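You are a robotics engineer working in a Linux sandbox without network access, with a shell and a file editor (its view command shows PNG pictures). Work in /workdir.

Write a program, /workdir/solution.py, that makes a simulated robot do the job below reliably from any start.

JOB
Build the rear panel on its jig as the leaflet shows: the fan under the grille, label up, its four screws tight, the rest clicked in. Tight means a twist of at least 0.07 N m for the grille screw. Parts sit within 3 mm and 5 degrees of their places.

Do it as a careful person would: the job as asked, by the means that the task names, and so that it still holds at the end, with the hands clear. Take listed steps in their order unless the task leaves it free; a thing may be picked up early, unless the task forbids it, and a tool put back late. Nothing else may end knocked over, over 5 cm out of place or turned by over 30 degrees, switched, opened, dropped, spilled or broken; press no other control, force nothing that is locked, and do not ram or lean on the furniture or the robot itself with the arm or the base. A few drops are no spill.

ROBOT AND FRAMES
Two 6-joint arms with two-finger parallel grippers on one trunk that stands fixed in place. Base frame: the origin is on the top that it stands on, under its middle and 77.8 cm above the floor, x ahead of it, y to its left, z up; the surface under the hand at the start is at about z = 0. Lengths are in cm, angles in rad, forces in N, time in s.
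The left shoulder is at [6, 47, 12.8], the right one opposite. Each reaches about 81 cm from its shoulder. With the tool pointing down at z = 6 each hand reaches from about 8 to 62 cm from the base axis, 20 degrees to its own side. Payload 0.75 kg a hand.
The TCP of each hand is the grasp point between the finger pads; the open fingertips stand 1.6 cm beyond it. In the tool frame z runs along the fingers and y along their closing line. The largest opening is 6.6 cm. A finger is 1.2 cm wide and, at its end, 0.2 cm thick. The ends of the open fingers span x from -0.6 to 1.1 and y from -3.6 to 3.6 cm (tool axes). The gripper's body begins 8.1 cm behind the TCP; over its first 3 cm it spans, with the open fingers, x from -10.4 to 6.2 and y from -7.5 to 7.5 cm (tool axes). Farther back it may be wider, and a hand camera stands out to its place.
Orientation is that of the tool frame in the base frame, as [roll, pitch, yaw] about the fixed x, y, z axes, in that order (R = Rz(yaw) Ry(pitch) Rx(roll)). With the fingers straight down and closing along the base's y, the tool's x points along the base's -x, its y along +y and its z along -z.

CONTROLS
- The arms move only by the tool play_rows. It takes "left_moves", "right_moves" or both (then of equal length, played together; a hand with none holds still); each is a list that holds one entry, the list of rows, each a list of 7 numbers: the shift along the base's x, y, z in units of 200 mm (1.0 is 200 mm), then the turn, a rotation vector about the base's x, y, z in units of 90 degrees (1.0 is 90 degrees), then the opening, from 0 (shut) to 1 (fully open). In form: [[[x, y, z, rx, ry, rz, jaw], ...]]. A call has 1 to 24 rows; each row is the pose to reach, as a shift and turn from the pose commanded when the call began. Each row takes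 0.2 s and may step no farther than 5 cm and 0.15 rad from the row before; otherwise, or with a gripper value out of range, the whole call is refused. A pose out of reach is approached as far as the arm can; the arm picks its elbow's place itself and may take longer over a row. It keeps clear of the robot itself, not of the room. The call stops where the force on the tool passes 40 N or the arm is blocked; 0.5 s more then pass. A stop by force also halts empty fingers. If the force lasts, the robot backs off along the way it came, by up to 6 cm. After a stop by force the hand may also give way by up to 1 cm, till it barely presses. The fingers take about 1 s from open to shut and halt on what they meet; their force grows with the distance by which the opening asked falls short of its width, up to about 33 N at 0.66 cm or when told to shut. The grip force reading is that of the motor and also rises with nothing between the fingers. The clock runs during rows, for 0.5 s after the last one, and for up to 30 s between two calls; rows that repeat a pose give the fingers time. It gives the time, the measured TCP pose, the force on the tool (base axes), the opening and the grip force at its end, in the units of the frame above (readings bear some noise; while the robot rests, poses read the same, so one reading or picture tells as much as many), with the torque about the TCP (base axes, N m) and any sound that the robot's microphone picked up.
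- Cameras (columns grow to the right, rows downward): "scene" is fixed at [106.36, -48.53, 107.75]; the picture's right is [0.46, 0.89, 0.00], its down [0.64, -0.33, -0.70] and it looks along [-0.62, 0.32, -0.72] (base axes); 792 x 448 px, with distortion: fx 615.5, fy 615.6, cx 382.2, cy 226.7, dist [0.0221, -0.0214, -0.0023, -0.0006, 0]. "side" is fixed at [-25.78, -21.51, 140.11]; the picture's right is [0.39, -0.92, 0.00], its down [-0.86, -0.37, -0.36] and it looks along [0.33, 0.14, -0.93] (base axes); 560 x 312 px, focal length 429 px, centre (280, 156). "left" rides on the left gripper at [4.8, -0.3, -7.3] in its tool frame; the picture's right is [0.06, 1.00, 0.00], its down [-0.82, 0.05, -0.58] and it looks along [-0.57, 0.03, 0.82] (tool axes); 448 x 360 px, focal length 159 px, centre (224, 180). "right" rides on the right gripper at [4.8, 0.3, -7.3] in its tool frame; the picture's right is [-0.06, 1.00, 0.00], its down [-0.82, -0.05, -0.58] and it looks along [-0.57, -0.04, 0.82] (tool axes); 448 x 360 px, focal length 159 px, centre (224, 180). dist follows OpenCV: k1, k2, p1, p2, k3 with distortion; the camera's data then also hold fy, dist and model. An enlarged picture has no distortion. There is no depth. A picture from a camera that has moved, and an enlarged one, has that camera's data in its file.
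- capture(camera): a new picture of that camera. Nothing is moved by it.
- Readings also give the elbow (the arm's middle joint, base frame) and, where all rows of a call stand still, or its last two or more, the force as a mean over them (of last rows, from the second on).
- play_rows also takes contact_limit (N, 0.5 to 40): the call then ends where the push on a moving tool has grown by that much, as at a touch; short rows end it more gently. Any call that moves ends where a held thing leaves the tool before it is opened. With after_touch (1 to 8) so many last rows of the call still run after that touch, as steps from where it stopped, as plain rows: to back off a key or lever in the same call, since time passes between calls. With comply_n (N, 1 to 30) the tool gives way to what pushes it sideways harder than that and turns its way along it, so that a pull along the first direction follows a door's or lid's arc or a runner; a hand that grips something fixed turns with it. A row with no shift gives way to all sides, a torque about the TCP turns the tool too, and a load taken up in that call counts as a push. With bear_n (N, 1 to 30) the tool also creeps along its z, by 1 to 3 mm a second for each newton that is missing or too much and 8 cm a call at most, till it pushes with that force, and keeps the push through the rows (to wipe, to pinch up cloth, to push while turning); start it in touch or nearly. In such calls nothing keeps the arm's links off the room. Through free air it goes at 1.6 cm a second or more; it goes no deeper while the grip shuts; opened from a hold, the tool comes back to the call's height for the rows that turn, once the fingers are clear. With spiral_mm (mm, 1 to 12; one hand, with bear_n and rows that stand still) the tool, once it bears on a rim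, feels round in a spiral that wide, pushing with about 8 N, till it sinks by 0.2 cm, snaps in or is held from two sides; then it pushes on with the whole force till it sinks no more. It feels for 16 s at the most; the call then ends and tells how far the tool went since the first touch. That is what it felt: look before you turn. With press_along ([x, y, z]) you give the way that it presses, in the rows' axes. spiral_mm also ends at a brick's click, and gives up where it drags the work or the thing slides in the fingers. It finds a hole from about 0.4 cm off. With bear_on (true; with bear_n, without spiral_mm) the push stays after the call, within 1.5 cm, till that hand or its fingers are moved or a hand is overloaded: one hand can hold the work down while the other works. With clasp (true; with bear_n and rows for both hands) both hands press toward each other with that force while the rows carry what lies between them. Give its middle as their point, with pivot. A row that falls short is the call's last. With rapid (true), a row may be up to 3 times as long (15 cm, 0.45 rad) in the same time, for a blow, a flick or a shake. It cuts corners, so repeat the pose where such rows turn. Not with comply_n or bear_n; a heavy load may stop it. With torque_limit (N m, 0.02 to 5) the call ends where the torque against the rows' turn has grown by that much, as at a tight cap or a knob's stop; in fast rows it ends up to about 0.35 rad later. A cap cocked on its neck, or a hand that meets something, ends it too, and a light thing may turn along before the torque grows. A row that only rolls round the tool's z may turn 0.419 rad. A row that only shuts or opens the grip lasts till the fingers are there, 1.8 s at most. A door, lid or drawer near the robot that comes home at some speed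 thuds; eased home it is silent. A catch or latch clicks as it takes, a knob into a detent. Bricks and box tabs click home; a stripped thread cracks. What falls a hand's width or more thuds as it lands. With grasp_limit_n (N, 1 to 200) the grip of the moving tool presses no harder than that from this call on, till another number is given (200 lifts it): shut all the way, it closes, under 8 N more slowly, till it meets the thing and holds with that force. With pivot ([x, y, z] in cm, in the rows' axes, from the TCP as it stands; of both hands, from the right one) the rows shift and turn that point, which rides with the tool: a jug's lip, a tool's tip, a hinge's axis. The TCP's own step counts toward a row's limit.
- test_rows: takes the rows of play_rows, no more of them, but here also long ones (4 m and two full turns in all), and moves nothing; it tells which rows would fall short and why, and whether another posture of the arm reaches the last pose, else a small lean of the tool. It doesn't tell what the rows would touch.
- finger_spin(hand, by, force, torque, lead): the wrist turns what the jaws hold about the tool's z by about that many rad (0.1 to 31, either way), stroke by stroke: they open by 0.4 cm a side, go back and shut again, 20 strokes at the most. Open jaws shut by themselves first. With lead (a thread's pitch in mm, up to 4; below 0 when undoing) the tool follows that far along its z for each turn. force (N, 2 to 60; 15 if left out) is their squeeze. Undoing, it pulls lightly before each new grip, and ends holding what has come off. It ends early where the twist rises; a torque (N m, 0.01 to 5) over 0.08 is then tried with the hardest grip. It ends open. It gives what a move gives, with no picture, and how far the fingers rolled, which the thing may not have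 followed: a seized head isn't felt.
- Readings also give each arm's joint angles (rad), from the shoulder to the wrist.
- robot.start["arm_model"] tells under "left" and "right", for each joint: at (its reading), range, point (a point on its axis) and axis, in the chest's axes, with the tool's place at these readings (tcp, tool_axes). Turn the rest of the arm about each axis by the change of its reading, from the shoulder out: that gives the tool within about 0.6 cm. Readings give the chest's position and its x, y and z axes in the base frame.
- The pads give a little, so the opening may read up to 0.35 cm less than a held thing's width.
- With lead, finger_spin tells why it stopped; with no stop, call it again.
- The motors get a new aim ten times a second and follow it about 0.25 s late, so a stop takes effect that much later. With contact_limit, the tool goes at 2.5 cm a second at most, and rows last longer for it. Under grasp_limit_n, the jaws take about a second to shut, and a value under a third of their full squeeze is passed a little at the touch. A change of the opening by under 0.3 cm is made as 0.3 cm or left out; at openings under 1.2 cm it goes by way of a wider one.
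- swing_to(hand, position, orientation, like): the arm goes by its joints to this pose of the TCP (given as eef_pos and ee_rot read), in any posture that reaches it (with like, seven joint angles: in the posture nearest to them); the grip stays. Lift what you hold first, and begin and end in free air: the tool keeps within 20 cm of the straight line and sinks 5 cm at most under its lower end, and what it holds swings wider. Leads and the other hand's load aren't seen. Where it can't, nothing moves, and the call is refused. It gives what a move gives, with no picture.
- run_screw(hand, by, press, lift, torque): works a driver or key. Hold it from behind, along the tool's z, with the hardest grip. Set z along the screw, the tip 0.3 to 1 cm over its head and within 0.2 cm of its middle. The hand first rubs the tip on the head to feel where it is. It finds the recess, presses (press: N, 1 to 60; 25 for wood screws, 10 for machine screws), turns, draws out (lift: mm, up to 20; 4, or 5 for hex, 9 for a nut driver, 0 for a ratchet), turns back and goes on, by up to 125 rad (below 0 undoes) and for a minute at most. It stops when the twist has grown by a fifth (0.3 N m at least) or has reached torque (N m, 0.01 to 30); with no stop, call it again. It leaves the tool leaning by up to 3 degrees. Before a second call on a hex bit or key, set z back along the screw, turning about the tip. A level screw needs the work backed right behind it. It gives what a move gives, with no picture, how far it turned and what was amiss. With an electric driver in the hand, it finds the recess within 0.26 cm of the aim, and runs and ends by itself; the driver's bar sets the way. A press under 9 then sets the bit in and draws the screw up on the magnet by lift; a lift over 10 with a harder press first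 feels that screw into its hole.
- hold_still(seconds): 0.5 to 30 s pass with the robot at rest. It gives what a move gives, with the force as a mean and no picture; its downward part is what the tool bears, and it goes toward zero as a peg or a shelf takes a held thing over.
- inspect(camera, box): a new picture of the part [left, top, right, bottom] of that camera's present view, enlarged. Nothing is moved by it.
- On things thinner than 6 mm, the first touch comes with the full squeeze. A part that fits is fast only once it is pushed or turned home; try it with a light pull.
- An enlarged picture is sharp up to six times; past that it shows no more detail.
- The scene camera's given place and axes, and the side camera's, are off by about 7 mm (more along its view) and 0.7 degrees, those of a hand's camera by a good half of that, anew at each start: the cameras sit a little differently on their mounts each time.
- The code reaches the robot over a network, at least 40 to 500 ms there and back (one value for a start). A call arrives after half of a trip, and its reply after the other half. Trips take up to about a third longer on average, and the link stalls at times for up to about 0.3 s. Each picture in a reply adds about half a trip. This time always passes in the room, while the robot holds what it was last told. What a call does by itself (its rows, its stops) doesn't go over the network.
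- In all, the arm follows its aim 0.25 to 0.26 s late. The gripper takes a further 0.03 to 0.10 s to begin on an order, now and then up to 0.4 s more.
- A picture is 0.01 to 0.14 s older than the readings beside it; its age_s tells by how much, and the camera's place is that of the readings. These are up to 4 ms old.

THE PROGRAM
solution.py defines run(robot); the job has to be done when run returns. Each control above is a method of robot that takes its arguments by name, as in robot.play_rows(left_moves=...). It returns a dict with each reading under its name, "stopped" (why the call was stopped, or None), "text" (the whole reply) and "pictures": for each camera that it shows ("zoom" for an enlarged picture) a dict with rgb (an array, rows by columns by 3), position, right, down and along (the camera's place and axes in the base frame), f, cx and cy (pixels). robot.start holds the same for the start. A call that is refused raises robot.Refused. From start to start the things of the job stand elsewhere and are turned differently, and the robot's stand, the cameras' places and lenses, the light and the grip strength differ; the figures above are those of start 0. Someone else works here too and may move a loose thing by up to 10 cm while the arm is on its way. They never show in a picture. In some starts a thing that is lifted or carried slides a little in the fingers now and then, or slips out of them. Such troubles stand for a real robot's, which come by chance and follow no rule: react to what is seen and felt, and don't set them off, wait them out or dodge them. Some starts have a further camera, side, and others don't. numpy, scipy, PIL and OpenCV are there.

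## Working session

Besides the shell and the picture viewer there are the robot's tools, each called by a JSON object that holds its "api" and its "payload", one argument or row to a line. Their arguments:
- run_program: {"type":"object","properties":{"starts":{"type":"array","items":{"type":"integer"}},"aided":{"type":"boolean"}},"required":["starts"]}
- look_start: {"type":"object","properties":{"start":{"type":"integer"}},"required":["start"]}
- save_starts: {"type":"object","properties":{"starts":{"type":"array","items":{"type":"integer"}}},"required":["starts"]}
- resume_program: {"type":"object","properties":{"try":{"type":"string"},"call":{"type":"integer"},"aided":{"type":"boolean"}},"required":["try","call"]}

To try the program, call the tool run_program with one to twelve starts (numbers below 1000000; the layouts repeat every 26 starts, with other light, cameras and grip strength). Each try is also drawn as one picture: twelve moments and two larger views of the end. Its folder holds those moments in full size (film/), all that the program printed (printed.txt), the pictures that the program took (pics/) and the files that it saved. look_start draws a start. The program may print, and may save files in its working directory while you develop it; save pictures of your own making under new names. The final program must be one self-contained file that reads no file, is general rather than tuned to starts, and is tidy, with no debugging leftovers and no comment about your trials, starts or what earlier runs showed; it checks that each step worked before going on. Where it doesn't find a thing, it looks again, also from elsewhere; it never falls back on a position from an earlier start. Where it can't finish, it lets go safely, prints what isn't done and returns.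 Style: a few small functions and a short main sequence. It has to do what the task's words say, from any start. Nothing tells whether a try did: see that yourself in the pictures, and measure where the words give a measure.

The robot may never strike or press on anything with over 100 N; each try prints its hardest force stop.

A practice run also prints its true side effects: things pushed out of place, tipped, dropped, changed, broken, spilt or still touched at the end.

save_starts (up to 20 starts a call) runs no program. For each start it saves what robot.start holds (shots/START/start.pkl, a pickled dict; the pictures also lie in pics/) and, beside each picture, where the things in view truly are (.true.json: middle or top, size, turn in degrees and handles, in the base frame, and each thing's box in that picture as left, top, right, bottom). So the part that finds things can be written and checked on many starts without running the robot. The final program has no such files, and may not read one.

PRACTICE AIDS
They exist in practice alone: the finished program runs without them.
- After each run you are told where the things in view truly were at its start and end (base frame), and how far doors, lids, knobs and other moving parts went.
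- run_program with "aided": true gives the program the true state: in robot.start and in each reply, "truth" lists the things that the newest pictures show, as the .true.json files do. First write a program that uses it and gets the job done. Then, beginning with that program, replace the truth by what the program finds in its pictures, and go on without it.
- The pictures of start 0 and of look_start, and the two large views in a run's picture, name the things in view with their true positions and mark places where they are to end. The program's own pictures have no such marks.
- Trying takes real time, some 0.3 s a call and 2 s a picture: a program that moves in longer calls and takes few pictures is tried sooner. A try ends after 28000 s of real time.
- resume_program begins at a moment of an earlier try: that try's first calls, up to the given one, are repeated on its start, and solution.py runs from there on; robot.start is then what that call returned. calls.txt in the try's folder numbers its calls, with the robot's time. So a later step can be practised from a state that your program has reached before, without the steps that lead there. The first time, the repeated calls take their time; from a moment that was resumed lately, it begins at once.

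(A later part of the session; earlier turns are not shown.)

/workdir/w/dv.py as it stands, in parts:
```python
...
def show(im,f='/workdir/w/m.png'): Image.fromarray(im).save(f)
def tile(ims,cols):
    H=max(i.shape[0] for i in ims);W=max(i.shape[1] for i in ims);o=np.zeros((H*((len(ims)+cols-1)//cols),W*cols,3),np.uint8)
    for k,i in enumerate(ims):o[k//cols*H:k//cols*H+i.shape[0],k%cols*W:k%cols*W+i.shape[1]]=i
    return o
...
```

```bash
cd /workdir && cat src/a_geom.py src/b_vision.py
```

```text
"""Builds the rear panel on its jig with two arms and their hand cameras.

Lengths are in cm, angles in rad unless a name says degrees, poses are 4 x 4 matrices.
"""
from itertools import product

import cv2
import numpy as np
from scipy.optimize import least_squares
from scipy.spatial import ConvexHull
from scipy.spatial.transform import Rotation

# ---------------------------------------------------------------- geometry

X, Y, Z = np.eye(3)
DOWN = np.diag([-1.0, 1.0, -1.0, 1.0])
norm, inv = np.linalg.norm, np.linalg.inv


class Trouble(Exception):
    """A step did not work out."""


def pose(place=(0, 0, 0), turn=(0, 0, 0)):
    T = np.eye(4)
    T[:3, :3], T[:3, 3] = cv2.Rodrigues(np.array(turn, float))[0], place
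    return T


def spin(axis, degrees):
    return pose(turn=np.radians(degrees) * axis)


def apply(T, points):
    return np.asarray(points, float) @ T[:3, :3].T + T[:3, 3]


def nudge(T, step):
    """T shifted by step[:3] and turned about its own origin by step[3:], in the outer axes."""
    out = pose(turn=step[3:]) @ T
    out[:3, 3] = T[:3, 3] + step[:3]
    return out


def between(A, B):
    """The step that nudges A onto B."""
    return np.r_[B[:3, 3] - A[:3, 3], Rotation.from_matrix(B[:3, :3] @ A[:3, :3].T).as_rotvec()]


def raised(T, height):
    return pose(height * Z) @ T


def heading(vector):
    return np.degrees(np.arctan2(vector[1], vector[0]))


def turns(axis, angles):
    """Rotation matrices about the y (1) or z (2) axis."""
    R = np.zeros(np.shape(angles) + (3, 3))
    i, j = (axis + 1) % 3, (axis + 2) % 3
    R[..., axis, axis] = 1
    R[..., i, i] = R[..., j, j] = np.cos(angles)
    R[..., j, i] = np.sin(angles)
    R[..., i, j] = -np.sin(angles)
    return R


# ---------------------------------------------------------------- kinematics

UPPER_ARM, FOREARM, HAND = np.array([6.0, 0, 30]), 30.0, 20.0
JOINT_LOW = np.array([-3.0, -1.75, 0.45, -3.0, 0.25, -3.0])
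JOINT_HIGH = np.array([3.0, 1.19, 3.05, 3.0, 2.16, 3.0])


def shoulder(sign):
    return np.array([6.0, -47 * sign, 12.8])


def forward(q, sign):
    """Tool poses, elbows and wrists for joint angles (..., 6); sign is 1 right, -1 left."""
    upper = turns(2, sign * q[..., 0]) @ turns(1, q[..., 1])
    fore = upper @ turns(1, q[..., 2])
    T = np.zeros(q.shape[:-1] + (4, 4))
    T[..., :3, :3] = fore @ turns(2, sign * q[..., 3]) @ turns(1, q[..., 4]) @ turns(2, sign * q[..., 5])
    elbow = shoulder(sign) + upper @ UPPER_ARM
    wrist = elbow + FOREARM * fore[..., 2]
    T[..., :3, 3], T[..., 3, 3] = wrist + HAND * T[..., :3, 2], 1
    return T, elbow, wrist


def inverse(T, sign):
    """Elbow-up joint angles for tool poses (..., 4, 4)."""
    x, y, z = np.moveaxis(T[..., :3, 3] - HAND * T[..., :3, 2] - shoulder(sign), -1, 0)
    upper, crook = norm(UPPER_ARM), np.arctan2(UPPER_ARM[0], UPPER_ARM[2])
    bend = np.arccos(np.clip((x * x + y * y + z * z - upper ** 2 - FOREARM ** 2) / (2 * upper * FOREARM), -1, 1))
    pan = np.arctan2(y, x)
    lift = np.arctan2(np.hypot(x, y), z) - np.arctan2(FOREARM * np.sin(bend), upper + FOREARM * np.cos(bend))
    W = np.swapaxes(turns(2, pan) @ turns(1, lift + bend), -1, -2) @ T[..., :3, :3]
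    return np.stack([sign * pan, lift - crook, bend + crook, sign * np.arctan2(W[..., 1, 2], W[..., 0, 2]),
                     np.arccos(np.clip(W[..., 2, 2], -1, 1)), sign * np.arctan2(W[..., 2, 1], -W[..., 2, 0])], -1)


# ---------------------------------------------------------------- shapes and pictures

def rect(length, width, z, x=0, y=0):
    return np.array([[x + a * length / 2, y + b * width / 2, z] for a, b in ((-1, -1), (1, -1), (1, 1), (-1, 1))])


def ring(diameter, z, x=0, y=0, corners=20):
    a = np.arange(corners) * 2 * np.pi / corners + 0.01
    return np.c_[x + diameter / 2 * np.cos(a), y + diameter / 2 * np.sin(a), np.full(corners, z)]


def box(length, width, low, high, x=0, y=0):
    return np.vstack([rect(length, width, low, x, y), rect(length, width, high, x, y)])


def rounded(length, width, radius, low, high):
    return np.vstack([box(length - 2 * radius * (1 - np.cos(a)), width - 2 * radius * (1 - np.sin(a)), low, high)
                      for a in np.radians([0, 30, 60, 90])])


def plug(length, width, low, high, chamfer):
    return np.vstack([rect(length - 2 * chamfer, width - 2 * chamfer, low), box(length, width, low + chamfer, high)])


def lathe(*rings):
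    return np.vstack([ring(diameter, z) for diameter, z in rings])


class Shape:
    """Convex solids, marks (anticlockwise outlines on upward faces), and sheets with holes.

    A sheet is a box with the outlines of the holes through it; it hides nothing.
    """

    def __init__(self, solids, marks=(), sheet=None, holes=()):
        self.solids = list(solids) + ([] if sheet is None else [sheet])
        self.points, self.opaque = np.vstack(self.solids), len(solids)
        self.faces, edges = [], []
        for solid in self.solids:
            hull = ConvexHull(solid)
            self.faces.append(np.unique(hull.equations.round(5), axis=0))
            for (i, corner), j in np.ndenumerate(hull.neighbors):
                a, b = hull.equations[[i, j], :3]
                if j > i and a @ b < 0.9999:
                    edges.append((*solid[np.delete(hull.simplices[i], corner)], a, b, a @ b < 0.8))
        rims = [(mark, Z, True) for mark in marks] + [(hole, Z, False) for hole in holes]
        rims += [(hole * (1, 1, 0), -Z, False) for hole in holes]
        for rim, face, sharp in rims:
            for a, b in zip(rim, np.roll(rim, -1, 0)):
                edges.append((a, b, face, np.cross(Z, b - a), sharp))
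        self.starts, self.ends, *self.sides, self.sharp = map(np.array, zip(*edges))
        self.middle = (self.points.min(0) + self.points.max(0)) / 2
        self.radius = norm(self.points - self.middle, axis=1).max()

    def distance(self, points):
        return np.min([(points @ faces[:, :3].T + faces[:, 3]).max(-1) for faces in self.faces], 0)

    def hides(self, eye, points, margin=-0.01):
        hidden = np.zeros(len(points), bool)
        for faces in self.faces[:self.opaque]:
            a, b = points @ faces[:, :3].T + faces[:, 3] - margin, faces[:, :3] @ eye + faces[:, 3] - margin
            cut = a / (a - b + 1e-12)
            enter, leave = np.where((a > 0) & (b <= 0), cut, 0), np.where((a <= 0) & (b > 0), cut, 1)
            hidden |= (enter.max(1) < leave.min(1)) & ~((a > 0) & (b > 0)).any(1)
        return hidden

    def visible_edges(self, view, T, spacing=4):
        """Points every few pixels along the outlines and creases in view, and their directions."""
        eye = apply(inv(T), view.T[:3, 3])
        start, run = self.starts, self.ends - self.starts
        sight = eye - start - run / 2
        facing = ((np.array(self.sides) * sight).sum(-1) > 0).sum(0)
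        count = norm(np.cross(run, sight), axis=1) / (sight ** 2).sum(1) * view.f / spacing
        count = np.minimum(count, 600) * ((facing == 1) | (facing == 2) & self.sharp)
        ends = np.r_[0, np.cumsum(count)]
        marks = np.arange(0.5, ends[-1])
        edge = np.searchsorted(ends, marks) - 1
        points = start[edge] + run[edge] * ((marks - ends[edge]) / count[edge])[:, None]
        keep = np.flatnonzero(view.sees(apply(T, points)))
        keep = keep[~self.hides(eye, points[keep])]
        return points[keep], run[edge[keep]]


class View:
    """A picture, its camera's pose, and the (shape, pose) pairs that block its sight."""

    def __init__(self, picture, T, blockers=()):
        self.rgb, self.f, self.T, self.blockers = picture['rgb'], picture['f'], T, list(blockers)
        self.centre = np.array([picture['cx'], picture['cy']]) - 0.5
        self.smooth = cv2.GaussianBlur(self.rgb.astype(np.float32), (0, 0), 0.8)

    def project(self, points):
        local = apply(inv(self.T), points)
        return local[..., :2] / np.maximum(local[..., 2:], 1e-3) * self.f + self.centre

    def on_level(self, pixels, z):
        rays = np.insert((np.asarray(pixels, float) - self.centre) / self.f, 2, 1, -1) @ self.T[:3, :3].T
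        return self.T[:3, 3] + rays * (z - self.T[2, 3]) / np.minimum(rays[..., 2:], -1e-3)

    def sees(self, points):
        pixels = self.project(points)
        seen = (pixels > 3).all(1) & (pixels < np.array(self.rgb.shape[1::-1]) - 4).all(1)
        for shape, T in self.blockers:
            seen[seen] = ~shape.hides(apply(inv(T), self.T[:3, 3]), apply(inv(T), points[seen]), 0.07)
        return seen

    def colours(self, pixels):
        u, v = np.moveaxis(pixels.astype(np.float32), -1, 0)
        return cv2.remap(self.smooth, u, v, cv2.INTER_CUBIC, borderMode=cv2.BORDER_REPLICATE)

    def find_edges(self, points, directions, reach):
        """Looks across each model edge for the picture's edge: its pixel, normal and weight."""
        pixels = self.project(points)
        along = self.project(points + 1e-3 * directions) - pixels
        along /= norm(along, axis=1)[:, None] + 1e-12
        across = along[:, ::-1] * (1, -1)
        steps = np.arange(-reach - 1.5, reach + 1.6, 0.5)
        lines = pixels[:, None] + steps[:, None] * across[:, None]
        profile = sum(self.colours(lines + side * along[:, None]) for side in (-1.3, 0, 1.3)) / 3
        slope = norm(profile[:, 2:] - profile[:, :-2], axis=2)
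        left, mid, right, steps = slope[:, :-2], slope[:, 1:-1], slope[:, 2:], steps[2:-2]
        merit = ((mid > left) & (mid >= right)) * np.sqrt(mid) * np.exp(-0.7 * (steps / reach) ** 2)
        best = np.arange(len(points)), merit.argmax(1)
        weight = np.clip((mid[best] - 3) / 10, 0, 1) * (merit[best] > 0)
        peak = 0.25 * (left - right)[best] / np.minimum((left - 2 * mid + right)[best], -1e-6)
        return pixels + (steps[best[1]] + np.clip(peak, -0.5, 0.5))[:, None] * across, across, weight

    def slopes(self, points, across, origin):
        """How far the points move across their edges, in pixels, for a nudge about origin."""
        local = apply(inv(self.T), points)
        pull = np.c_[across, -(across * local[:, :2]).sum(1) / local[:, 2]] * self.f / local[:, 2:]
        pull = pull @ self.T[:3, :3].T
        return np.c_[pull, np.cross(points - origin, pull)]


class Fit:
    """The pose of a shape, refined till its edges lie on those in the views.

    spread is how far the guess may be off, as a nudge in the given axes. share is the part of the
    shape's edges that was found, and weight the information that the views hold on the pose.
    """

    def __init__(self, views, shape, guess, spread, reaches=(10, 6, 4, 3, 2), axes=np.eye(4)):
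        prior = np.kron(np.eye(2), axes[:3, :3].T) / np.array(spread)[:, None]
        prior, self.T, self.share, self.weight = prior.T @ prior, guess, 0.0, np.zeros((6, 6))
        for reach in reaches:
            found = []
            for view in views:
                points, directions = shape.visible_edges(view, self.T)
                if len(points):
                    edges = view.find_edges(apply(self.T, points), directions @ self.T[:3, :3].T, reach)
                    found.append((view, points, *edges))
            for _ in range(3 if found else 0):
                self.step(found, reach, prior, guess)

    def step(self, found, reach, prior, guess):
        rows = []
        for view, points, pixels, across, weight in found:
            points = apply(self.T, points)
            miss = ((pixels - view.project(points)) * across).sum(1)
            rows.append(np.c_[view.slopes(points, across, self.T[:3, 3]), miss, weight])
        rows = np.vstack(rows)
        slopes, miss, weight = rows[:, :6], rows[:, 6], rows[:, 7]
        weighted = slopes.T * weight / (1 + (3 * miss / reach) ** 2) / 4
        self.weight, self.share = weighted @ slopes, np.mean(weight * (abs(miss) < 1.2))
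        self.T = nudge(self.T, np.linalg.solve(self.weight + prior, weighted @ miss - prior @ between(guess, self.T)))
```

```bash
cd /workdir && cat src/c_models.py src/d_arm.py
```

```text
# ---------------------------------------------------------------- the things of the job

TIP = np.array([0.35, 0, 1.64])                      # middle of the fingertips' end, in the tool frame
OPEN = 6.6
FAN_X, PANEL_LEVEL, SHEET = -8, 3.5, 0.2
SCREW_HOLES = [(FAN_X + a, b) for a, b in ((-2.5, -2.5), (2.5, 2.5), (-2.5, 2.5), (2.5, -2.5))]
SLOT_XS = 8.9 + 2.032 * np.arange(4)


def corner_guides(x, half_x, half_y, leg_x, leg_y, straight, top, chamfer):
    profile = (0, 1), (0.5, 1), (0, straight), (chamfer, top), (0.5, top)
    for a, b in product((-1, 1), repeat=2):
        yield np.array([(x + a * (half_x + t), b * (half_y + s), z) for t, z in profile for s in (-leg_y, 0.5)])
        yield np.array([(x + a * (half_x + s), b * (half_y + t), z) for t, z in profile for s in (-leg_x, 0)])


def finger_section(opening, back):
    """The corners of one finger, so far behind its end."""
    return np.array([(x, opening / 2 + y, TIP[2] - back) for x in (-0.14 - 0.363 * back, 0.85 + 0.197 * back)
                     for y in (0.1 * back, min(0.155 + 0.465 * back, 2.9))])


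def fingers(opening, *backs):
    finger = np.vstack([finger_section(opening, back) for back in backs])
    return Shape([finger, finger * (1, -1, 1)])


def blank(length, width, plug_length, plug_width, rib_length, rib_width):
    return Shape([plug(plug_length, plug_width, 0, 0.58, 0.12), box(length, width, 0.58, 0.69),
                  box(rib_length, rib_width, 0.69, 1.7)])


def paddle(*profile):
    return np.array([(x, y, z) for x, top in profile for y in (-0.55, 0.55) for z in (1.6, top)])


JIG = Shape([box(36.4, 12.8, 0, 1),
             *(box(1.4, 1.2, 1, PANEL_LEVEL, x, y) for x in (-15.8, -3, 7, 15.8) for y in (-4.4, 4.4)),
             *corner_guides(FAN_X, 3.03, 3.03, 1.1, 1.1, 1.8, 2.2, 0.25),
             *corner_guides(0, 16.53, 5.03, 1.8, 1.3, 3.9, 4.4, 0.35)])
PANEL = Shape([box(33, 0.15, 0, 1.6, 0, y) for y in (-4.925, 4.925)], sheet=box(33, 9.7, 0, SHEET), holes=[
    rect(1.96, 1.34, SHEET, -14, 2.1), rect(2.75, 2, SHEET, -14, -2), rect(10, 3, SHEET, 2.2, -2.1),
    *(ring(0.55, SHEET, x, y) for x, y in SCREW_HOLES), *(ring(1.62, SHEET, x, 2.4) for x in (0, 4.4)),
    *(rect(1.15, 7.05, SHEET, x) for x in SLOT_XS)])
FAN = Shape([rounded(6, 6, 0.3, 0, 0.35), rounded(6, 6, 0.3, 2.15, 2.5), lathe((5.95, 0.35), (5.95, 2.15)),
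             *(lathe((0.8, 0.35), (0.8, 2.15)) + (x - FAN_X, y, 0) for x, y in SCREW_HOLES)],
            [rect(1.82, 1.82, 2.52), ring(5.68, 2.5, corners=32), *(ring(0.41, 2.5, x - FAN_X, y) for x, y in SCREW_HOLES)])
SCREW = Shape([lathe((0.3, 0), (0.5, 0.12), (0.5, 0.85)), lathe((0.9, 0.85), (0.9, 1.19), (0.55, 1.4))])
ROCKER = Shape([plug(1.9, 1.28, 0, 1.3, 0.15), box(2.19, 1.55, 1.3, 1.6),
                paddle((-0.85, 1.8), (0, 1.89)), paddle((0, 1.89), (0.85, 2.15))])
INLET = Shape([plug(2.7, 1.95, 0, 1.8, 0.18), rounded(3.1, 2.4, 0.2, 1.8, 2.5)],
              [np.c_[[-1.2, 1.2, 1.2, 0.7, -0.7, -1.2], [-0.8, -0.8, 0.3, 0.8, 0.8, 0.3], [2.5] * 6]])
GROMMET = Shape([lathe((1.3, 0), (1.59, 0.19), (1.59, 0.7)), lathe((2.3, 0.7), (2.3, 1.3), (2.02, 1.42))])
PORT_BLANK = blank(10.6, 3.6, 9.94, 2.93, 4.4, 0.56)
SLOT_BLANK = blank(7.82, 1.71, 6.98, 1.09, 3.6, 0.47)


# ---------------------------------------------------------------- the room and the arms

class Thing:
    def __init__(self, shape, T):
        self.shape, self.T = shape, T


def clearance(spheres, things):
    """The least gap between each set of spheres (..., n, 4) and the bench or the things."""
    centres, radii = spheres[..., :3], spheres[..., 3]
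    gaps = centres[..., 2] - radii
    for thing in things:
        local = apply(inv(thing.T), centres)
        low, high = thing.shape.points.min(0), thing.shape.points.max(0)
        near = np.maximum(low - local, local - high).max(-1) - radii < np.minimum(gaps, 3)
        gaps[near] = np.minimum(gaps[near], thing.shape.distance(local[near]) - radii[near])
    return gaps.min(-1)


def hand_spheres(opening, spare):
    """Spheres that cover the hand, its bulky parts with some room to spare."""
    sections = [finger_section(opening, back) for back in (0, 0.35, 0.8, 1.4, 2.2, 3.2)]
    finger = np.vstack([*sections, *((s[:2] + s[2:]) / 2 for s in sections)])
    side = np.vstack([np.c_[finger, np.zeros(len(finger))],
                      *((x, opening / 2 + 1.6, z, 1.5 + spare / 2) for x in (-1.3, 1) for z in (-3.6, -6.2)),
                      *((x, y, z, radius + spare) for x, y, z, radius in (
                          (0, 5.2, -10.3, 3), (0, 2, -10.3, 3), (-7.6, 1.3, -11.5, 3), (4.8, 0.3, -8, 1.6)))])
    return np.vstack([side, side * (1, -1, 1, 1), (0, 0, -15, 3.5 + spare), (0, 0, -20, 4 + spare)])


class Arm:
    """One arm. Poses given to it are true ones; it allows for its calibration and its joints' friction."""

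    def __init__(self, robot, side, things):
        self.robot, self.side, self.sign, self.things = robot, side, 1 if side == 'right' else -1, things
        self.errors = np.zeros(14)                   # joint zeros, sag of shoulder and elbow, camera mount
        self.lag = np.array([[-3, -30, -13, -4, -6, -4], [3, -2, 4, 4, 6, 4]]) / 1000   # going down, going up
        self.read(robot.start)
        self.aim, self.jaw, self.load, self.held = forward(self.q, self.sign)[0], OPEN, None, None
        self.mount = inv(self.aim) @ camera_pose(robot.start['pictures'][side])

    def read(self, reply):
        turn = Rotation.from_euler('xyz', reply[self.side + '_ee_rot']).as_rotvec()
        self.q = inverse(pose(reply[self.side + '_eef_pos'], turn), self.sign)
        self.opening, self.said = reply[self.side + '_gripper_width'], reply['text']

    def bend(self, q, errors):
        fore = np.sin(q[..., 1] + q[..., 2])
        loads = np.stack([np.sin(q[..., 1] + 0.2) + 0.7 * fore - 1, fore - 0.8], -1)
        return errors[:6] + (loads * errors[6:8]) @ np.eye(6)[1:3]

    def tool(self, q=None, errors=None):
        q, errors = self.q if q is None else q, self.errors if errors is None else errors
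        return forward(q + self.bend(q, errors), self.sign)[0]

    def camera(self, q, errors):
        return self.tool(q, errors) @ nudge(self.mount, errors[8:])

    def joints(self, T):
        q = inverse(T, self.sign)
        return q - self.bend(q, self.errors)

    def gaps(self, q, opening, spare, skip=()):
        """The clearance of hand, forearm and load in each posture; -1 where it is out of reach."""
        reachable = ((q > JOINT_LOW) & (q < JOINT_HIGH)).all(-1)
        gaps, q = np.full(reachable.shape, -1.0), q[reachable]
        T, elbow, wrist = forward(q + self.bend(q, self.errors), self.sign)
        hand = hand_spheres(opening, spare)
        if self.load and self.load not in skip:
            hand = np.vstack([hand, np.insert(apply(self.held, self.load.kind.skin), 3, 0, 1)])
        centres = [hand[:, :3] @ T[:, :3, :3].transpose(0, 2, 1) + T[:, None, :3, 3],
                   wrist[:, None] + np.linspace(0.2, 1, 5)[:, None] * (elbow - wrist)[:, None]]
        radii = np.r_[hand[:, 3], [3.5 + spare] * 5]
        spheres = np.insert(np.concatenate(centres, 1), 3, radii, 2)
        gaps[reachable] = clearance(spheres, [t for t in self.things if t is not self.load and t not in skip])
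        return gaps

    def steps(self, path, pace=1.0):
        """The path through these postures, cut into rows."""
        rows = []
        for a, b in zip(path, path[1:]):
            poses = forward(np.linspace(a, b, 9), self.sign)[0]
            size = max(max(norm(d[:3]) / 3.8, norm(d[3:]) / 0.11) for d in map(between, poses, poses[1:]))
            rows += list(np.linspace(a, b, 2 + int(8 * size / pace))[1:])
        return np.array(rows)

    def play(self, aims, **options):
        """Sends joint aims as rows. False where the arm did not go as told."""
        for first in range(0, len(aims), 24):
            poses = forward(np.array(aims[first:first + 24]), self.sign)[0]
            rows = [[*(between(self.aim, T) / np.repeat([20, np.pi / 2], 3)).tolist(), self.jaw / OPEN] for T in poses]
            reply = self.robot.play_rows(**{self.side + '_moves': [rows]}, **options)
            self.read(reply)
            self.aim = poses[-1]
            astray = norm(between(self.aim, forward(self.q, self.sign)[0]) * np.repeat([1, 25], 3)) > 4.5
            if reply['stopped'] or astray or 'out of reach' in self.said or 'bear_n' in options:
                self.rebase()
                return False
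        return True

    def rebase(self):
        self.aim = forward(self.q + self.lag.mean(0), self.sign)[0]

    def resync(self):
        """In free air: makes the robot's commanded pose the one that is reckoned with here."""
        orientation = Rotation.from_matrix(self.aim[:3, :3]).as_euler('xyz').tolist()
        try:
            self.read(self.robot.swing_to(hand=self.side, position=self.aim[:3, 3].tolist(), orientation=orientation))
        except self.robot.Refused:
            self.rebase()

    def follow(self, path, pace=1.0, learn=True, **options):
        """Goes through the postures, each joint led by its lag, and learns the lags from where it ends."""
        rows = self.steps([self.q, *path], pace)
        moves = np.diff(rows, axis=0, prepend=[self.q])
        ways = np.sign(moves) * (abs(moves) > 5e-4)
        aims = rows + self.lag.mean(0) + ways * np.diff(self.lag, axis=0) / 2
        aims = self.steps([inverse(self.aim, self.sign), *aims, aims[-1]], 1.25)
        far = abs(rows[-1] - self.q).max() > 0.15
        done = self.play(aims, **options)
        if done and learn:
            used = np.array([ways[-1] < 0, ways[-1] > 0])
            self.lag += np.clip(rows[-1] - self.q, -0.02, 0.02) * (0.6 * used + 0.4 * far * used[::-1])
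        return done

    def slide(self, T, pace=0.5, **options):
        """Moves the tool in a straight line."""
        now = self.tool()
        step = between(now, T)
        shares = np.linspace(0, 1, 2 + int(norm(step[:3]) / 1.8))[1:]
        return self.follow(self.joints(np.array([nudge(now, step * share) for share in shares])), pace, **options)

    def settle(self, T, tolerance=0.05):
        """Corrects till the fingertips are where T has them."""
        for _ in range(8):
            miss = between(self.tool() @ pose(TIP), T @ pose(TIP))
            if norm(miss[:3]) < tolerance and norm(miss[3:]) < 0.012:
                break
            self.follow([self.joints(T)])

    def route(self, goal):
        """Postures by which the arm gets to goal, keeping clear of everything."""
        ends = np.array([self.q, goal])
        need = min(1.5, self.gaps(np.clip(ends, JOINT_LOW + 1e-3, JOINT_HIGH - 1e-3), self.jaw, 0.5).min() - 0.1)
        chance = np.random.default_rng(0)
        for attempt in range(400):
            if attempt < 8:
                vias = self.joints(np.array([raised(self.tool(q), 2.5 * attempt) for q in ends]))
            else:
                vias = ends + chance.normal(size=(2, 6)) * (0.2, 0.25, 0.3, 0.3, 0.3, 0.5) - (0, 0.25, 0, 0, 0, 0)
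            path = [*vias, goal] if attempt else [goal]
            rows = self.steps([self.q, *path], 0.5)
            if self.gaps(rows[min(1, len(rows) - 1):], self.jaw, 0.5).min() >= need:
                return path
        raise Trouble('no clear way for the %s arm' % self.side)

    def travel(self, T):
        for _ in range(3):
            if self.follow(self.route(self.joints(T)), 0.7 if self.load else 1.0):
                return
        raise Trouble('the %s arm cannot get there' % self.side)

    def grip(self, opening, **options):
        self.jaw = min(opening, OPEN)
        self.play([self.q + self.lag.mean(0)] * 2, **options)

    def look(self, point=None, size=None):
        """A view from the hand camera; with a point, enlarged to show so many cm round it."""
        if point is None:
            picture = self.robot.capture(camera=self.side)['pictures'][self.side]
        else:
            local = apply(inv(self.camera(self.q, self.errors)), point)
            half = np.array([224, 180]) * np.clip(size / 2 * 159 / 180 / local[2], 1 / 6, 1)
            middle = np.clip(local[:2] / local[2] * 159 + (224, 180), half, (448, 360) - half)
            frame = np.r_[middle - half, middle + half].round().astype(int).tolist()
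            picture = self.robot.inspect(camera=self.side, box=frame)['pictures']['zoom']
        self.q = inverse(camera_pose(picture) @ inv(self.mount), self.sign)
        return View(picture, self.camera(self.q, self.errors), [(fingers(self.opening, 0, 5.9, 9), self.tool())])


def camera_pose(picture):
    axes = np.array([picture['right'], picture['down'], picture['along']]).T
    return pose(picture['position'], Rotation.from_matrix(axes).as_rotvec())


def sight(point, bearing, slant, distance):
    """The tool pose from which the camera sees a point just clear of the fingertips.

    The line of sight has that bearing and slants so many degrees from the vertical.
    """
    line = pose(point) @ spin(Z, bearing) @ spin(Y, -slant) @ pose(distance * Z)
    return line @ spin(Y, 15) @ DOWN @ pose((-4.8, 0, 7.3))


def view_from(arm, poses, point=None, size=None, costs=0):
    """Looks at a point from the handiest of these poses; None if none is free."""
    q = arm.joints(np.array(poses))
    costs = np.where(arm.gaps(q, OPEN, 0.5) > 1.5, costs + 0.3 * abs(q - arm.q).max(1), np.inf)
    for best in np.argsort(costs)[:3]:
        try:
            if np.isfinite(costs[best]):
                arm.travel(poses[best])
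                return arm.look(point, size)
        except Trouble:
            continue
    return None


def park(arm):
    arm.jaw = arm.jaw if arm.load else OPEN
    arm.travel(pose((28, -47 * arm.sign, 28)) @ DOWN)
```

```bash
cd /workdir && cat src/e_calib.py src/f_room.py w/harness.py exp/e1.py w/dv.py
```

```text
# ---------------------------------------------------------------- calibration on the jig

ERROR_SPREAD = np.r_[[0.04] * 6, 0.008, 0.008, [0.3] * 3, [0.008] * 3]
LOOSE = np.array([3, 3, 3, 0.1, 0.1, 0.1])


def level(T, z):
    """T laid flat at height z."""
    return pose((*T[:2, 3], z)) @ spin(Z, heading(T[:3, 0]))


def all_pixels(view):
    return np.moveaxis(np.indices(view.rgb.shape[:2])[::-1], 0, -1)


def largest_patch(mask):
    _, labels, stats, _ = cv2.connectedComponentsWithStats(mask.astype(np.uint8))
    return labels == 1 + np.argmax(np.r_[stats[1:, cv2.CC_STAT_AREA], 0])


def rectangle_poses(points):
    """Both poses that lay the x axis along a cloud of points on the bench."""
    middle, (length, width), angle = cv2.minAreaRect(points[:, :2].astype(np.float32))
    return [pose((*middle, 0)) @ spin(Z, angle + 90 * (length < width) + flip) for flip in (0, 180)]


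def jig_guesses(view):
    red, green, blue = np.moveaxis(view.smooth, -1, 0)
    ground = view.on_level(all_pixels(view), 1)
    mask = (blue - red > 0.42 * blue) & (blue > green + 8) & (abs(ground[..., :2] - (24, 0)) < (18, 36)).all(-1)
    plate = largest_patch(cv2.erode(mask.astype(np.uint8), np.ones((3, 3))))
    poses = rectangle_poses(ground[plate]) if plate.sum() > 500 else []
    return [T @ pose(shift * X) for T in poses for shift in (-2.5, 0, 2.5)]


def note(arm, view, fit, blur, of_jig):
    """One sighting of the jig or the fingers, with the matrix that weighs its misfit."""
    spread = inv(fit.weight + 1e-6 * np.eye(6)) + np.diag(blur * np.repeat([1, 0.05], 3)) ** 2
    return arm, arm.q, view.T, fit.T, np.linalg.cholesky(inv(spread)).T, of_jig


def solve_errors(arms, jig, notes):
    """The arms' errors and the jig's pose that explain all sightings best."""
    flat = level(jig.T, 0)

    def misfit(x):
        errors, T = dict(zip(arms, x[3:].reshape(2, -1))), nudge(flat, np.r_[x[:2], 0, 0, 0, x[2]])
        rows = [weigh @ between(seen, camera @ inv(arm.camera(q, errors[arm])) @ (T if of_jig else arm.tool(q, errors[arm])))
                for arm, q, camera, seen, weigh, of_jig in notes]
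        return np.r_[np.concatenate(rows), x[3:] / np.tile(ERROR_SPREAD, 2)]

    x = least_squares(misfit, np.r_[0, 0, 0, arms[0].errors, arms[1].errors], loss='soft_l1', f_scale=2, x_scale='jac').x
    jig.T, arms[0].errors, arms[1].errors = nudge(flat, np.r_[x[:2], 0, 0, 0, x[2]]), x[3:17], x[17:]


def sight_jig(view, jig):
    """The jig in this view: near where it is expected, else wherever it is blue."""
    best = None
    for guess in ([] if jig.T is None else [jig.T]) + jig_guesses(view):
        fit = Fit([view], JIG, guess, LOOSE, (14, 10, 7, 5, 4, 3, 2))
        best = fit if fit.share > (best.share if best else 0.66) else best
        if best and guess is jig.T:
            break
    return best


def varied_views(arm, jig, count):
    """Free poses that look at the jig, as unlike each other as may be, in a short round."""
    poses = np.array([sight(jig.T[:3, 3] + (0, along, 1), bearing, slant, distance) for along, bearing, slant, distance
                      in product((-9, -3, 3, 9), range(0, 360, 15), (5, 25, 45), (18, 24))])
    poses = poses[arm.gaps(arm.joints(poses), OPEN, 0.5) > 2]
    q, chosen, tour = arm.joints(poses) * (3, 3, 2, 2, 2, 1), [0], [arm.q * (3, 3, 2, 2, 2, 1)]
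    while len(chosen) < min(count, len(q)):
        chosen.append(norm(q[:, None] - q[chosen], axis=2).min(1).argmax())
    while chosen and len(q):
        nearest = chosen.pop(norm(q[chosen] - tour[-1], axis=1).argmin())
        tour.append(q[nearest])
        yield poses[nearest]


def calibrate(arms, things):
    """Finds the jig, and from views of it where hands and cameras truly are."""
    jig, notes = Thing(JIG, None), []

    def take(arm, poses):
        view = view_from(arm, poses)
        fit = view and sight_jig(view, jig)
        if fit:
            notes.append(note(arm, view, fit, 0.02, True))
            jig.T = fit.T if jig.T is None else jig.T
            solve_errors(arms, jig, notes)
        return bool(fit)

    for arm in arms:
        starts = [sight((x, -y * arm.sign, 1), 0, 15, 31) for x, y in ((23, 10), (20, 4), (27, 14), (17, 14))]
        if not any(take(arm, [T]) for T in starts) or sum(take(arm, [T]) for T in varied_views(arm, jig, 10)) < 5:
            raise Trouble('the %s camera does not find the jig' % arm.side)
        notes += finger_notes(arm)
        solve_errors(arms, jig, notes)
        park(arm)
    things.append(jig)
    return jig


def finger_notes(arm):
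    notes = []
    for opening in (2.5, OPEN):
        arm.grip(opening)
        view = arm.look(apply(arm.tool(), TIP - Z), opening + 1.5)
        view.blockers = [(fingers(arm.opening, 3.3, 5.9), arm.tool())]
        fit = Fit([view], fingers(arm.opening, 0, 3.5), arm.tool(), [0.2] * 3 + [0.01] * 3, (12, 8, 5, 3, 2))
        if fit.share > 0.4:
            notes.append(note(arm, view, fit, 0.03, False))
    return notes


# ---------------------------------------------------------------- the workstation

def robot_things():
    """The camera post and the arms' feet."""
    foot = Shape([lathe((21, 0), (21, 2)), lathe((12.5, 0), (12.5, 17)), box(16, 10, 0, 7, -11)])
    return [Thing(Shape([lathe((12.5, 0), (12.5, 6.5)), lathe((8, 0), (8, 130))]), pose()),
            *(Thing(foot, pose((6, y, 0))) for y in (-47, 47))]


def unknown_things():
    """Where tall things may stand, till the cameras have seen them."""
    return [Thing(Shape([box(40, 90, 0, 28, 66, -5)]), pose()), Thing(Shape([box(14, 36, 0, 24, 35, -30)]), pose()),
            Thing(Shape([box(90, 140, 0, 5, 30, 0)]), pose())]


def wake(robot, things):
    """Both arms rise, draw back and park."""
    arms = [Arm(robot, side, things) for side in ('left', 'right')]
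    for arm in arms:
        arm.follow([arm.q - (0, 0.35, 0, 0, 0, 0)])
    for arm in arms:
        park(arm)
        arm.resync()
    return arms


# ================================================================ DEV HARNESS (not in the final file)
import pickle, time, os, traceback
from PIL import Image
np.set_printoptions(precision=2, suppress=True, linewidth=200)
DEV = dict(n=0, calls=0, log=open('dev.txt', 'w'), truth={}, views=[], t0=time.time())
def dlog(*a): print('[%d]' % DEV['calls'], *a, file=DEV['log'], flush=True)
def say(*a): print('[%d]' % DEV['calls'], *a); dlog(*a)
def extra(text): return ' | '.join(t for t in text.split('\n') if not t.startswith(('left_', 'right_', 'chest', 'time', 'pictures')) and 'joints allow' not in t)
class Spy:
    def __init__(s, robot): s.r = robot; s.start = robot.start; s.Refused = robot.Refused; s.take(robot.start)
    def take(s, r):
        if r.get('truth') is not None: DEV['truth'] = r['truth']
    def __getattr__(s, name):
        def call(**k):
            DEV['calls'] += 1
            r = getattr(s.r, name)(**k); s.take(r); DEV['last'] = r
            if name not in ('capture', 'inspect', 'test_rows'):
                side = k.get('hand') or ('left' if 'left_moves' in k else 'right')
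                dlog(name, side, {a: (len(b[0]) if a.endswith('moves') else np.round(b, 2).tolist() if not isinstance(b, str) else b) for a, b in k.items()}, 't', r.get('time'), r[side + '_eef_pos'], 'F', r[side + '_ft_force'], 'w', r[side + '_gripper_width'], r[side + '_grasp_force'], r['stopped'] or '', extra(r['text']))
            elif name == 'test_rows': dlog(name, extra(r['text']))
            return r
        return call
def draw(view, items, tag, k=1):
    im = cv2.resize((255 * (view.rgb / 255.) ** .75).astype(np.uint8), None, fx=k, fy=k)
    for (sh, T), col in zip(items, [(255, 0, 0), (255, 255, 0), (0, 255, 255)] * 20):
        P, _ = sh.visible_edges(view, T, 3); uv = ((view.project(apply(T, P)) + .5) * k).astype(int); im[uv[:, 1], uv[:, 0]] = col
    im = np.ascontiguousarray(im[::-1, ::-1]); cv2.putText(im, '%d %s' % (DEV['calls'], tag), (2, 12), 0, .45, (255, 255, 0), 1)
    os.makedirs('dbg', exist_ok=True); DEV['n'] += 1
    Image.fromarray(im).save('dbg/%04d_%03d_%s.jpg' % (DEV['calls'], DEV['n'] % 1000, tag.split()[0]), quality=92)
def shape_name(sh): return next((k.lower() for k, v in globals().items() if v is sh and k.isupper()), 'x')
_fit = Fit.__init__
def _fit2(s, views, shape, guess, *a, **k):
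    _fit(s, views, shape, guess, *a, **k); d = between(guess, s.T); d[3:] *= 57.3
    dlog('fit', shape_name(shape), 'share %.2f' % s.share, 'moved', d, 'at', s.T[:3, 3])
    if views and DEV.get('draw', 1): draw(views[-1], [(shape, s.T)], '%s %.2f' % (shape_name(shape), s.share))
Fit.__init__ = _fit2
_look = Arm.look
def _look2(s, *a, **k):
    v = _look(s, *a, **k)
    DEV['views'].append(dict(call=DEV['calls'], side=s.side, rgb=v.rgb, f=v.f, cx=v.centre[0] + .5, cy=v.centre[1] + .5, T=v.T, tool=s.tool(), w=s.opening, q=s.q, tag=DEV.get('tag'), truth=DEV['truth']))
    return v
Arm.look = _look2
def run(robot):
    try: experiment(Spy(robot))
    except Exception: print(traceback.format_exc()[-1200:])
    finally:
        pickle.dump(DEV['views'], open('views.pkl', 'wb')); print('real %.0f s, %d calls' % (time.time() - DEV['t0'], DEV['calls']))
def experiment(robot):
    unknown = unknown_things(); things = robot_things() + unknown
    arms = wake(robot, things)
    DEV['tag'] = 'cal'
    jig = calibrate(arms, things)
    say('jig', jig.T[:3, 3], heading(jig.T[:3, 0]))
    for a in arms: say(a.side, np.degrees(a.errors[:8]), a.errors[8:11], np.degrees(a.errors[11:]), (a.lag * 1000).round().tolist())
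    pickle.dump(([a.errors for a in arms], [a.mount for a in arms], [a.lag for a in arms], jig.T), open('cal.pkl', 'wb'))
    DEV['tag'] = 'survey'
    for arm, spots in zip(arms, (((24, 54), (46, 54), (52, 32), (28, 34), (5, 28), (10, 12), (28, 12), (44, 12)), ((20, -44), (44, -44), (44, -12), (24, -24), (4, -28), (8, -10), (26, -6)))):
        for p in spots:
            opts = list(product(range(0, 360, 30), (0, 15, 30, 45)))
            v = view_from(arm, [sight((*p, 0), b, s, 32) for b, s in opts], None, costs=np.array(opts)[:, 1] / 10)
            if v is None: say('no view', p)
        park(arm)
import sys,pickle,time,glob,os
for f in sorted(glob.glob('/workdir/src/[a-c]_*.py')): exec(compile(open(f).read(),f,'exec'))
np.set_printoptions(precision=3,suppress=True,linewidth=200)
from PIL import Image
def show(im,f='/workdir/w/m.png'): Image.fromarray(im).save(f)
def tile(ims,cols):
    H=max(i.shape[0] for i in ims);W=max(i.shape[1] for i in ims);o=np.zeros((H*((len(ims)+cols-1)//cols),W*cols,3),np.uint8)
    for k,i in enumerate(ims):o[k//cols*H:k//cols*H+i.shape[0],k%cols*W:k%cols*W+i.shape[1]]=i
    return o
def overlay(v,items,k=1,px=3,gamma=.7,crop=None):
    im=cv2.resize((255*(v.rgb/255.)**gamma).astype(np.uint8),None,fx=k,fy=k,interpolation=cv2.INTER_CUBIC);U=[]
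    for (sh,T),col in zip(items,[(255,0,0),(255,255,0),(0,0,255),(255,0,255)]*9):
        P,_=sh.visible_edges(v,T,px);uv=((v.project(apply(T,P))+0.5)*k).astype(int);im[uv[:,1],uv[:,0]]=col;U.append(uv)
    if crop and len(U[0]):
        c=np.clip((U[0].min(0)+U[0].max(0))//2-crop//2,0,np.array(im.shape[1::-1])-crop);im=im[c[1]:c[1]+crop,c[0]:c[0]+crop]
    return im[::-1,::-1]
def campose(p): return pose(p['position'],Rotation.from_matrix(np.array([p['right'],p['down'],p['along']]).T).as_rotvec())
def pics(run,*tags): return [l for l in pickle.load(open(glob.glob(f'/workdir/runs/{run}_*/log.pkl')[0],'rb')) if l[0]=='pic' and l[2] in tags]
def modelfit(make,par,free,views,poses,x0,sd,reaches=(10,6,4,3,2,2),psd=.15):
    """make(par,i)->(solids,outlines); poses(x,i)->pose of shape for view i"""
    par=dict(par);x=np.array(x0,float);n=len(free);p0=np.array([par[k] for k in free])
    for reach in reaches:
        obs=[]
        for i,v in enumerate(views):
            sh=Shape(*make(par,i));T=poses(x,i);P,D=sh.visible_edges(v,T,3)
            A=sh.points[sh.edges[:,0]];Rn=sh.points[sh.edges[:,1]]-A
            t=np.einsum('pek,ek->pe',P[:,None]-A,Rn)/(Rn**2).sum(1);e=(norm(A+t[...,None]*Rn-P[:,None],axis=2)+norm(Rn-D[:,None],axis=2)).argmin(1)
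            obs.append((sh.edges[e],t[np.arange(len(e)),e][:,None],*v.find_edges(apply(T,P),D@T[:3,:3].T,reach)))
        def res(z):
            p={**par,**dict(zip(free,z))};out=[]
            for i,(v,(E,t,uv,nn,w)) in enumerate(zip(views,obs)):
                s,o=make(p,i);V=np.vstack([*s,*o]);d=((uv-v.project(apply(poses(z[n:],i),V[E[:,0]]*(1-t)+V[E[:,1]]*t)))*nn).sum(1)
                c=reach/3;out.append(np.sqrt(w)*np.sign(d)*c*np.sqrt(np.log1p((d/c)**2))/2)
            return np.r_[np.concatenate(out),(z[:n]-p0)/psd,(z[n:]-x0)/sd]
        r=least_squares(res,np.r_[[par[k] for k in free],x],max_nfev=5,x_scale='jac',method='trf');par.update(zip(free,r.x[:n]));x=r.x[n:]
    s=np.sqrt(np.diag(inv(r.jac.T@r.jac)));print('median',2*np.median(abs(r.fun)).round(3),' '.join('%s=%.3f(%.0f)'%(k,par[k],1000*e) for k,e in zip(free,s)))
    return par,x
```

```bash
cd /workdir && cat runs/013_start0/printed.txt | head -20; grep -n "fit" runs/013_start0/dev.txt | cut -c1-140 | tail -28; ls runs/013_start0 runs; python - <<'E'
import sys; sys.path.insert(0,'w')
from dv import *
V=pickle.load(open('runs/013_start0/views.pkl','rb'))
S=[v for v in V if v['tag']=='survey']
show(tile([cv2.resize(v['rgb'][::-1,::-1],None,fx=.8,fy=.8) for v in S],4))
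E
```

```text
[64] jig [26.5  -1.86  0.  ] -89.89104634201522
[64] left [ 0.14  0.09  0.05 -0.87 -2.23 -1.91 -0.11  0.32] [-0.32  0.01  0.28] [ 0.28 -0.08  0.06] [[-2.0, -24.0, -13.0, -0.0, -5.0, -4.0], [2.0, -4.0, 5.0, 7.0, 6.0, 4.0]]
[64] right [ 0.48  0.41 -0.29 -0.93 -1.96  0.82 -0.04 -0.  ] [ 0.6   0.39 -0.32] [-0.23  0.47  0.43] [[0.0, -36.0, -3.0, -2.0, -7.0, 1.0], [4.0, -15.0, 6.0, 4.0, 4.0, 7.0]]
real 75 s, 103 calls
25:[14] fit jig share 0.57 moved [ 0.31 -0.08  0.48  0.01 -6.34 -0.55] at [27.03 -1.97  0.48]
26:[14] fit jig share 0.39 moved [  0.91  -0.91   0.8   -9.71 -15.28  -3.72] at [27.33  0.56  0.8 ]
27:[14] fit jig share 0.28 moved [ 0.24  0.68  1.43 -4.4  -8.24 -0.86] at [26.65  4.65  1.43]
28:[14] fit jig share 0.33 moved [ 0.92  0.42  0.53 -5.64 -7.04 -2.72] at [27.34  6.89  0.53]
29:[14] fit jig share 0.32 moved [ 0.67 -0.31  0.69 -0.14 -3.88 -0.25] at [27.08  6.16  0.69]
30:[14] fit jig share 0.37 moved [  1.67  -0.35  -0.21  -1.73 -20.97  -0.59] at [28.09  3.62 -0.21]
31:[14] fit jig share 0.35 moved [  1.12  -0.73   0.58  -3.73 -15.91  -1.57] at [27.54  0.74  0.58]
33:[16] fit jig share 0.91 moved [-0.06  0.01 -0.03  0.45  0.14 -0.17] at [26.66 -1.87 -0.03]
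35:[18] fit jig share 0.82 moved [-0.01  0.05 -0.08  0.11 -0.14 -0.03] at [26.66 -1.85 -0.08]
37:[20] fit jig share 0.86 moved [-0.03  0.01  0.01 -0.03  0.12 -0.04] at [26.6  -1.83  0.01]
40:[23] fit jig share 0.81 moved [ 0.01 -0.02  0.02 -0.21 -0.04 -0.12] at [26.65 -1.84  0.02]
43:[26] fit jig share 0.86 moved [ 0.02  0.02 -0.01 -0.2  -0.1   0.01] at [26.65 -1.81 -0.01]
45:[28] fit jig share 0.86 moved [ 0.01  0.03 -0.01 -0.09  0.03 -0.01] at [26.64 -1.78 -0.01]
47:[30] fit jig share 0.85 moved [-0.04  0.01 -0.   -0.04  0.01 -0.03] at [26.6  -1.79 -0.  ]
49:[32] fit x share 0.79 moved [-0.04 -0.13 -0.06  0.22 -0.06 -0.2 ] at [28.02 16.24 14.15]
51:[34] fit x share 0.81 moved [-0.02 -0.04  0.01  0.2   0.06 -0.1 ] at [28.05 16.33 14.25]
54:[37] fit jig share 0.81 moved [-0.19 -1.83 -0.43 -1.55  0.47  0.64] at [26.42 -3.61 -0.43]
56:[39] fit jig share 0.88 moved [ 0.29 -0.3   0.13 -0.19  0.36 -0.76] at [26.97 -2.05  0.13]
58:[41] fit jig share 0.74 moved [ 0.37  0.39  0.15  0.13 -0.35 -0.32] at [27.17 -1.31  0.15]
60:[43] fit jig share 0.88 moved [ 0.1   0.06 -0.11  0.03 -0.2  -0.04] at [26.77 -1.69 -0.11]
62:[45] fit jig share 0.85 moved [-0.03 -0.19 -0.05  0.01  0.13  0.09] at [26.54 -1.98 -0.05]
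64:[47] fit jig share 0.86 moved [-0.02 -0.04 -0.02 -0.06  0.21  0.02] at [26.48 -1.88 -0.02]
66:[49] fit jig share 0.86 moved [-0.08  0.03 -0.04  0.12  0.74  0.04] at [26.4  -1.81 -0.04]
69:[52] fit jig share 0.76 moved [ 0.01  0.   -0.    0.24  0.18  0.11] at [26.51 -1.84 -0.  ]
73:[56] fit jig share 0.87 moved [-0.03 -0.    0.    0.17  0.18 -0.02] at [26.47 -1.84  0.  ]
75:[58] fit jig share 0.85 moved [-0.02  0.02  0.04 -0.    0.24 -0.02] at [26.47 -1.84  0.04]
77:[60] fit x share 0.71 moved [ 0.12  0.06  0.03 -0.41  0.02  0.06] at [22.07  2.35  8.49]
79:[62] fit x share 0.67 moved [ 0.04  0.08  0.09 -0.25  0.16  0.44] at [21.97  2.32  8.35]
runs:
003_start1
004_start1
005_start1
006_start1
007_start1
008_start5
009_start5
010_start5
011_start5
012_start0
013_start0

runs/013_start0:
cal.pkl
calls.txt
dbg
dev.txt
film
film.png
pics
printed.txt
solution.py
views.pkl
```

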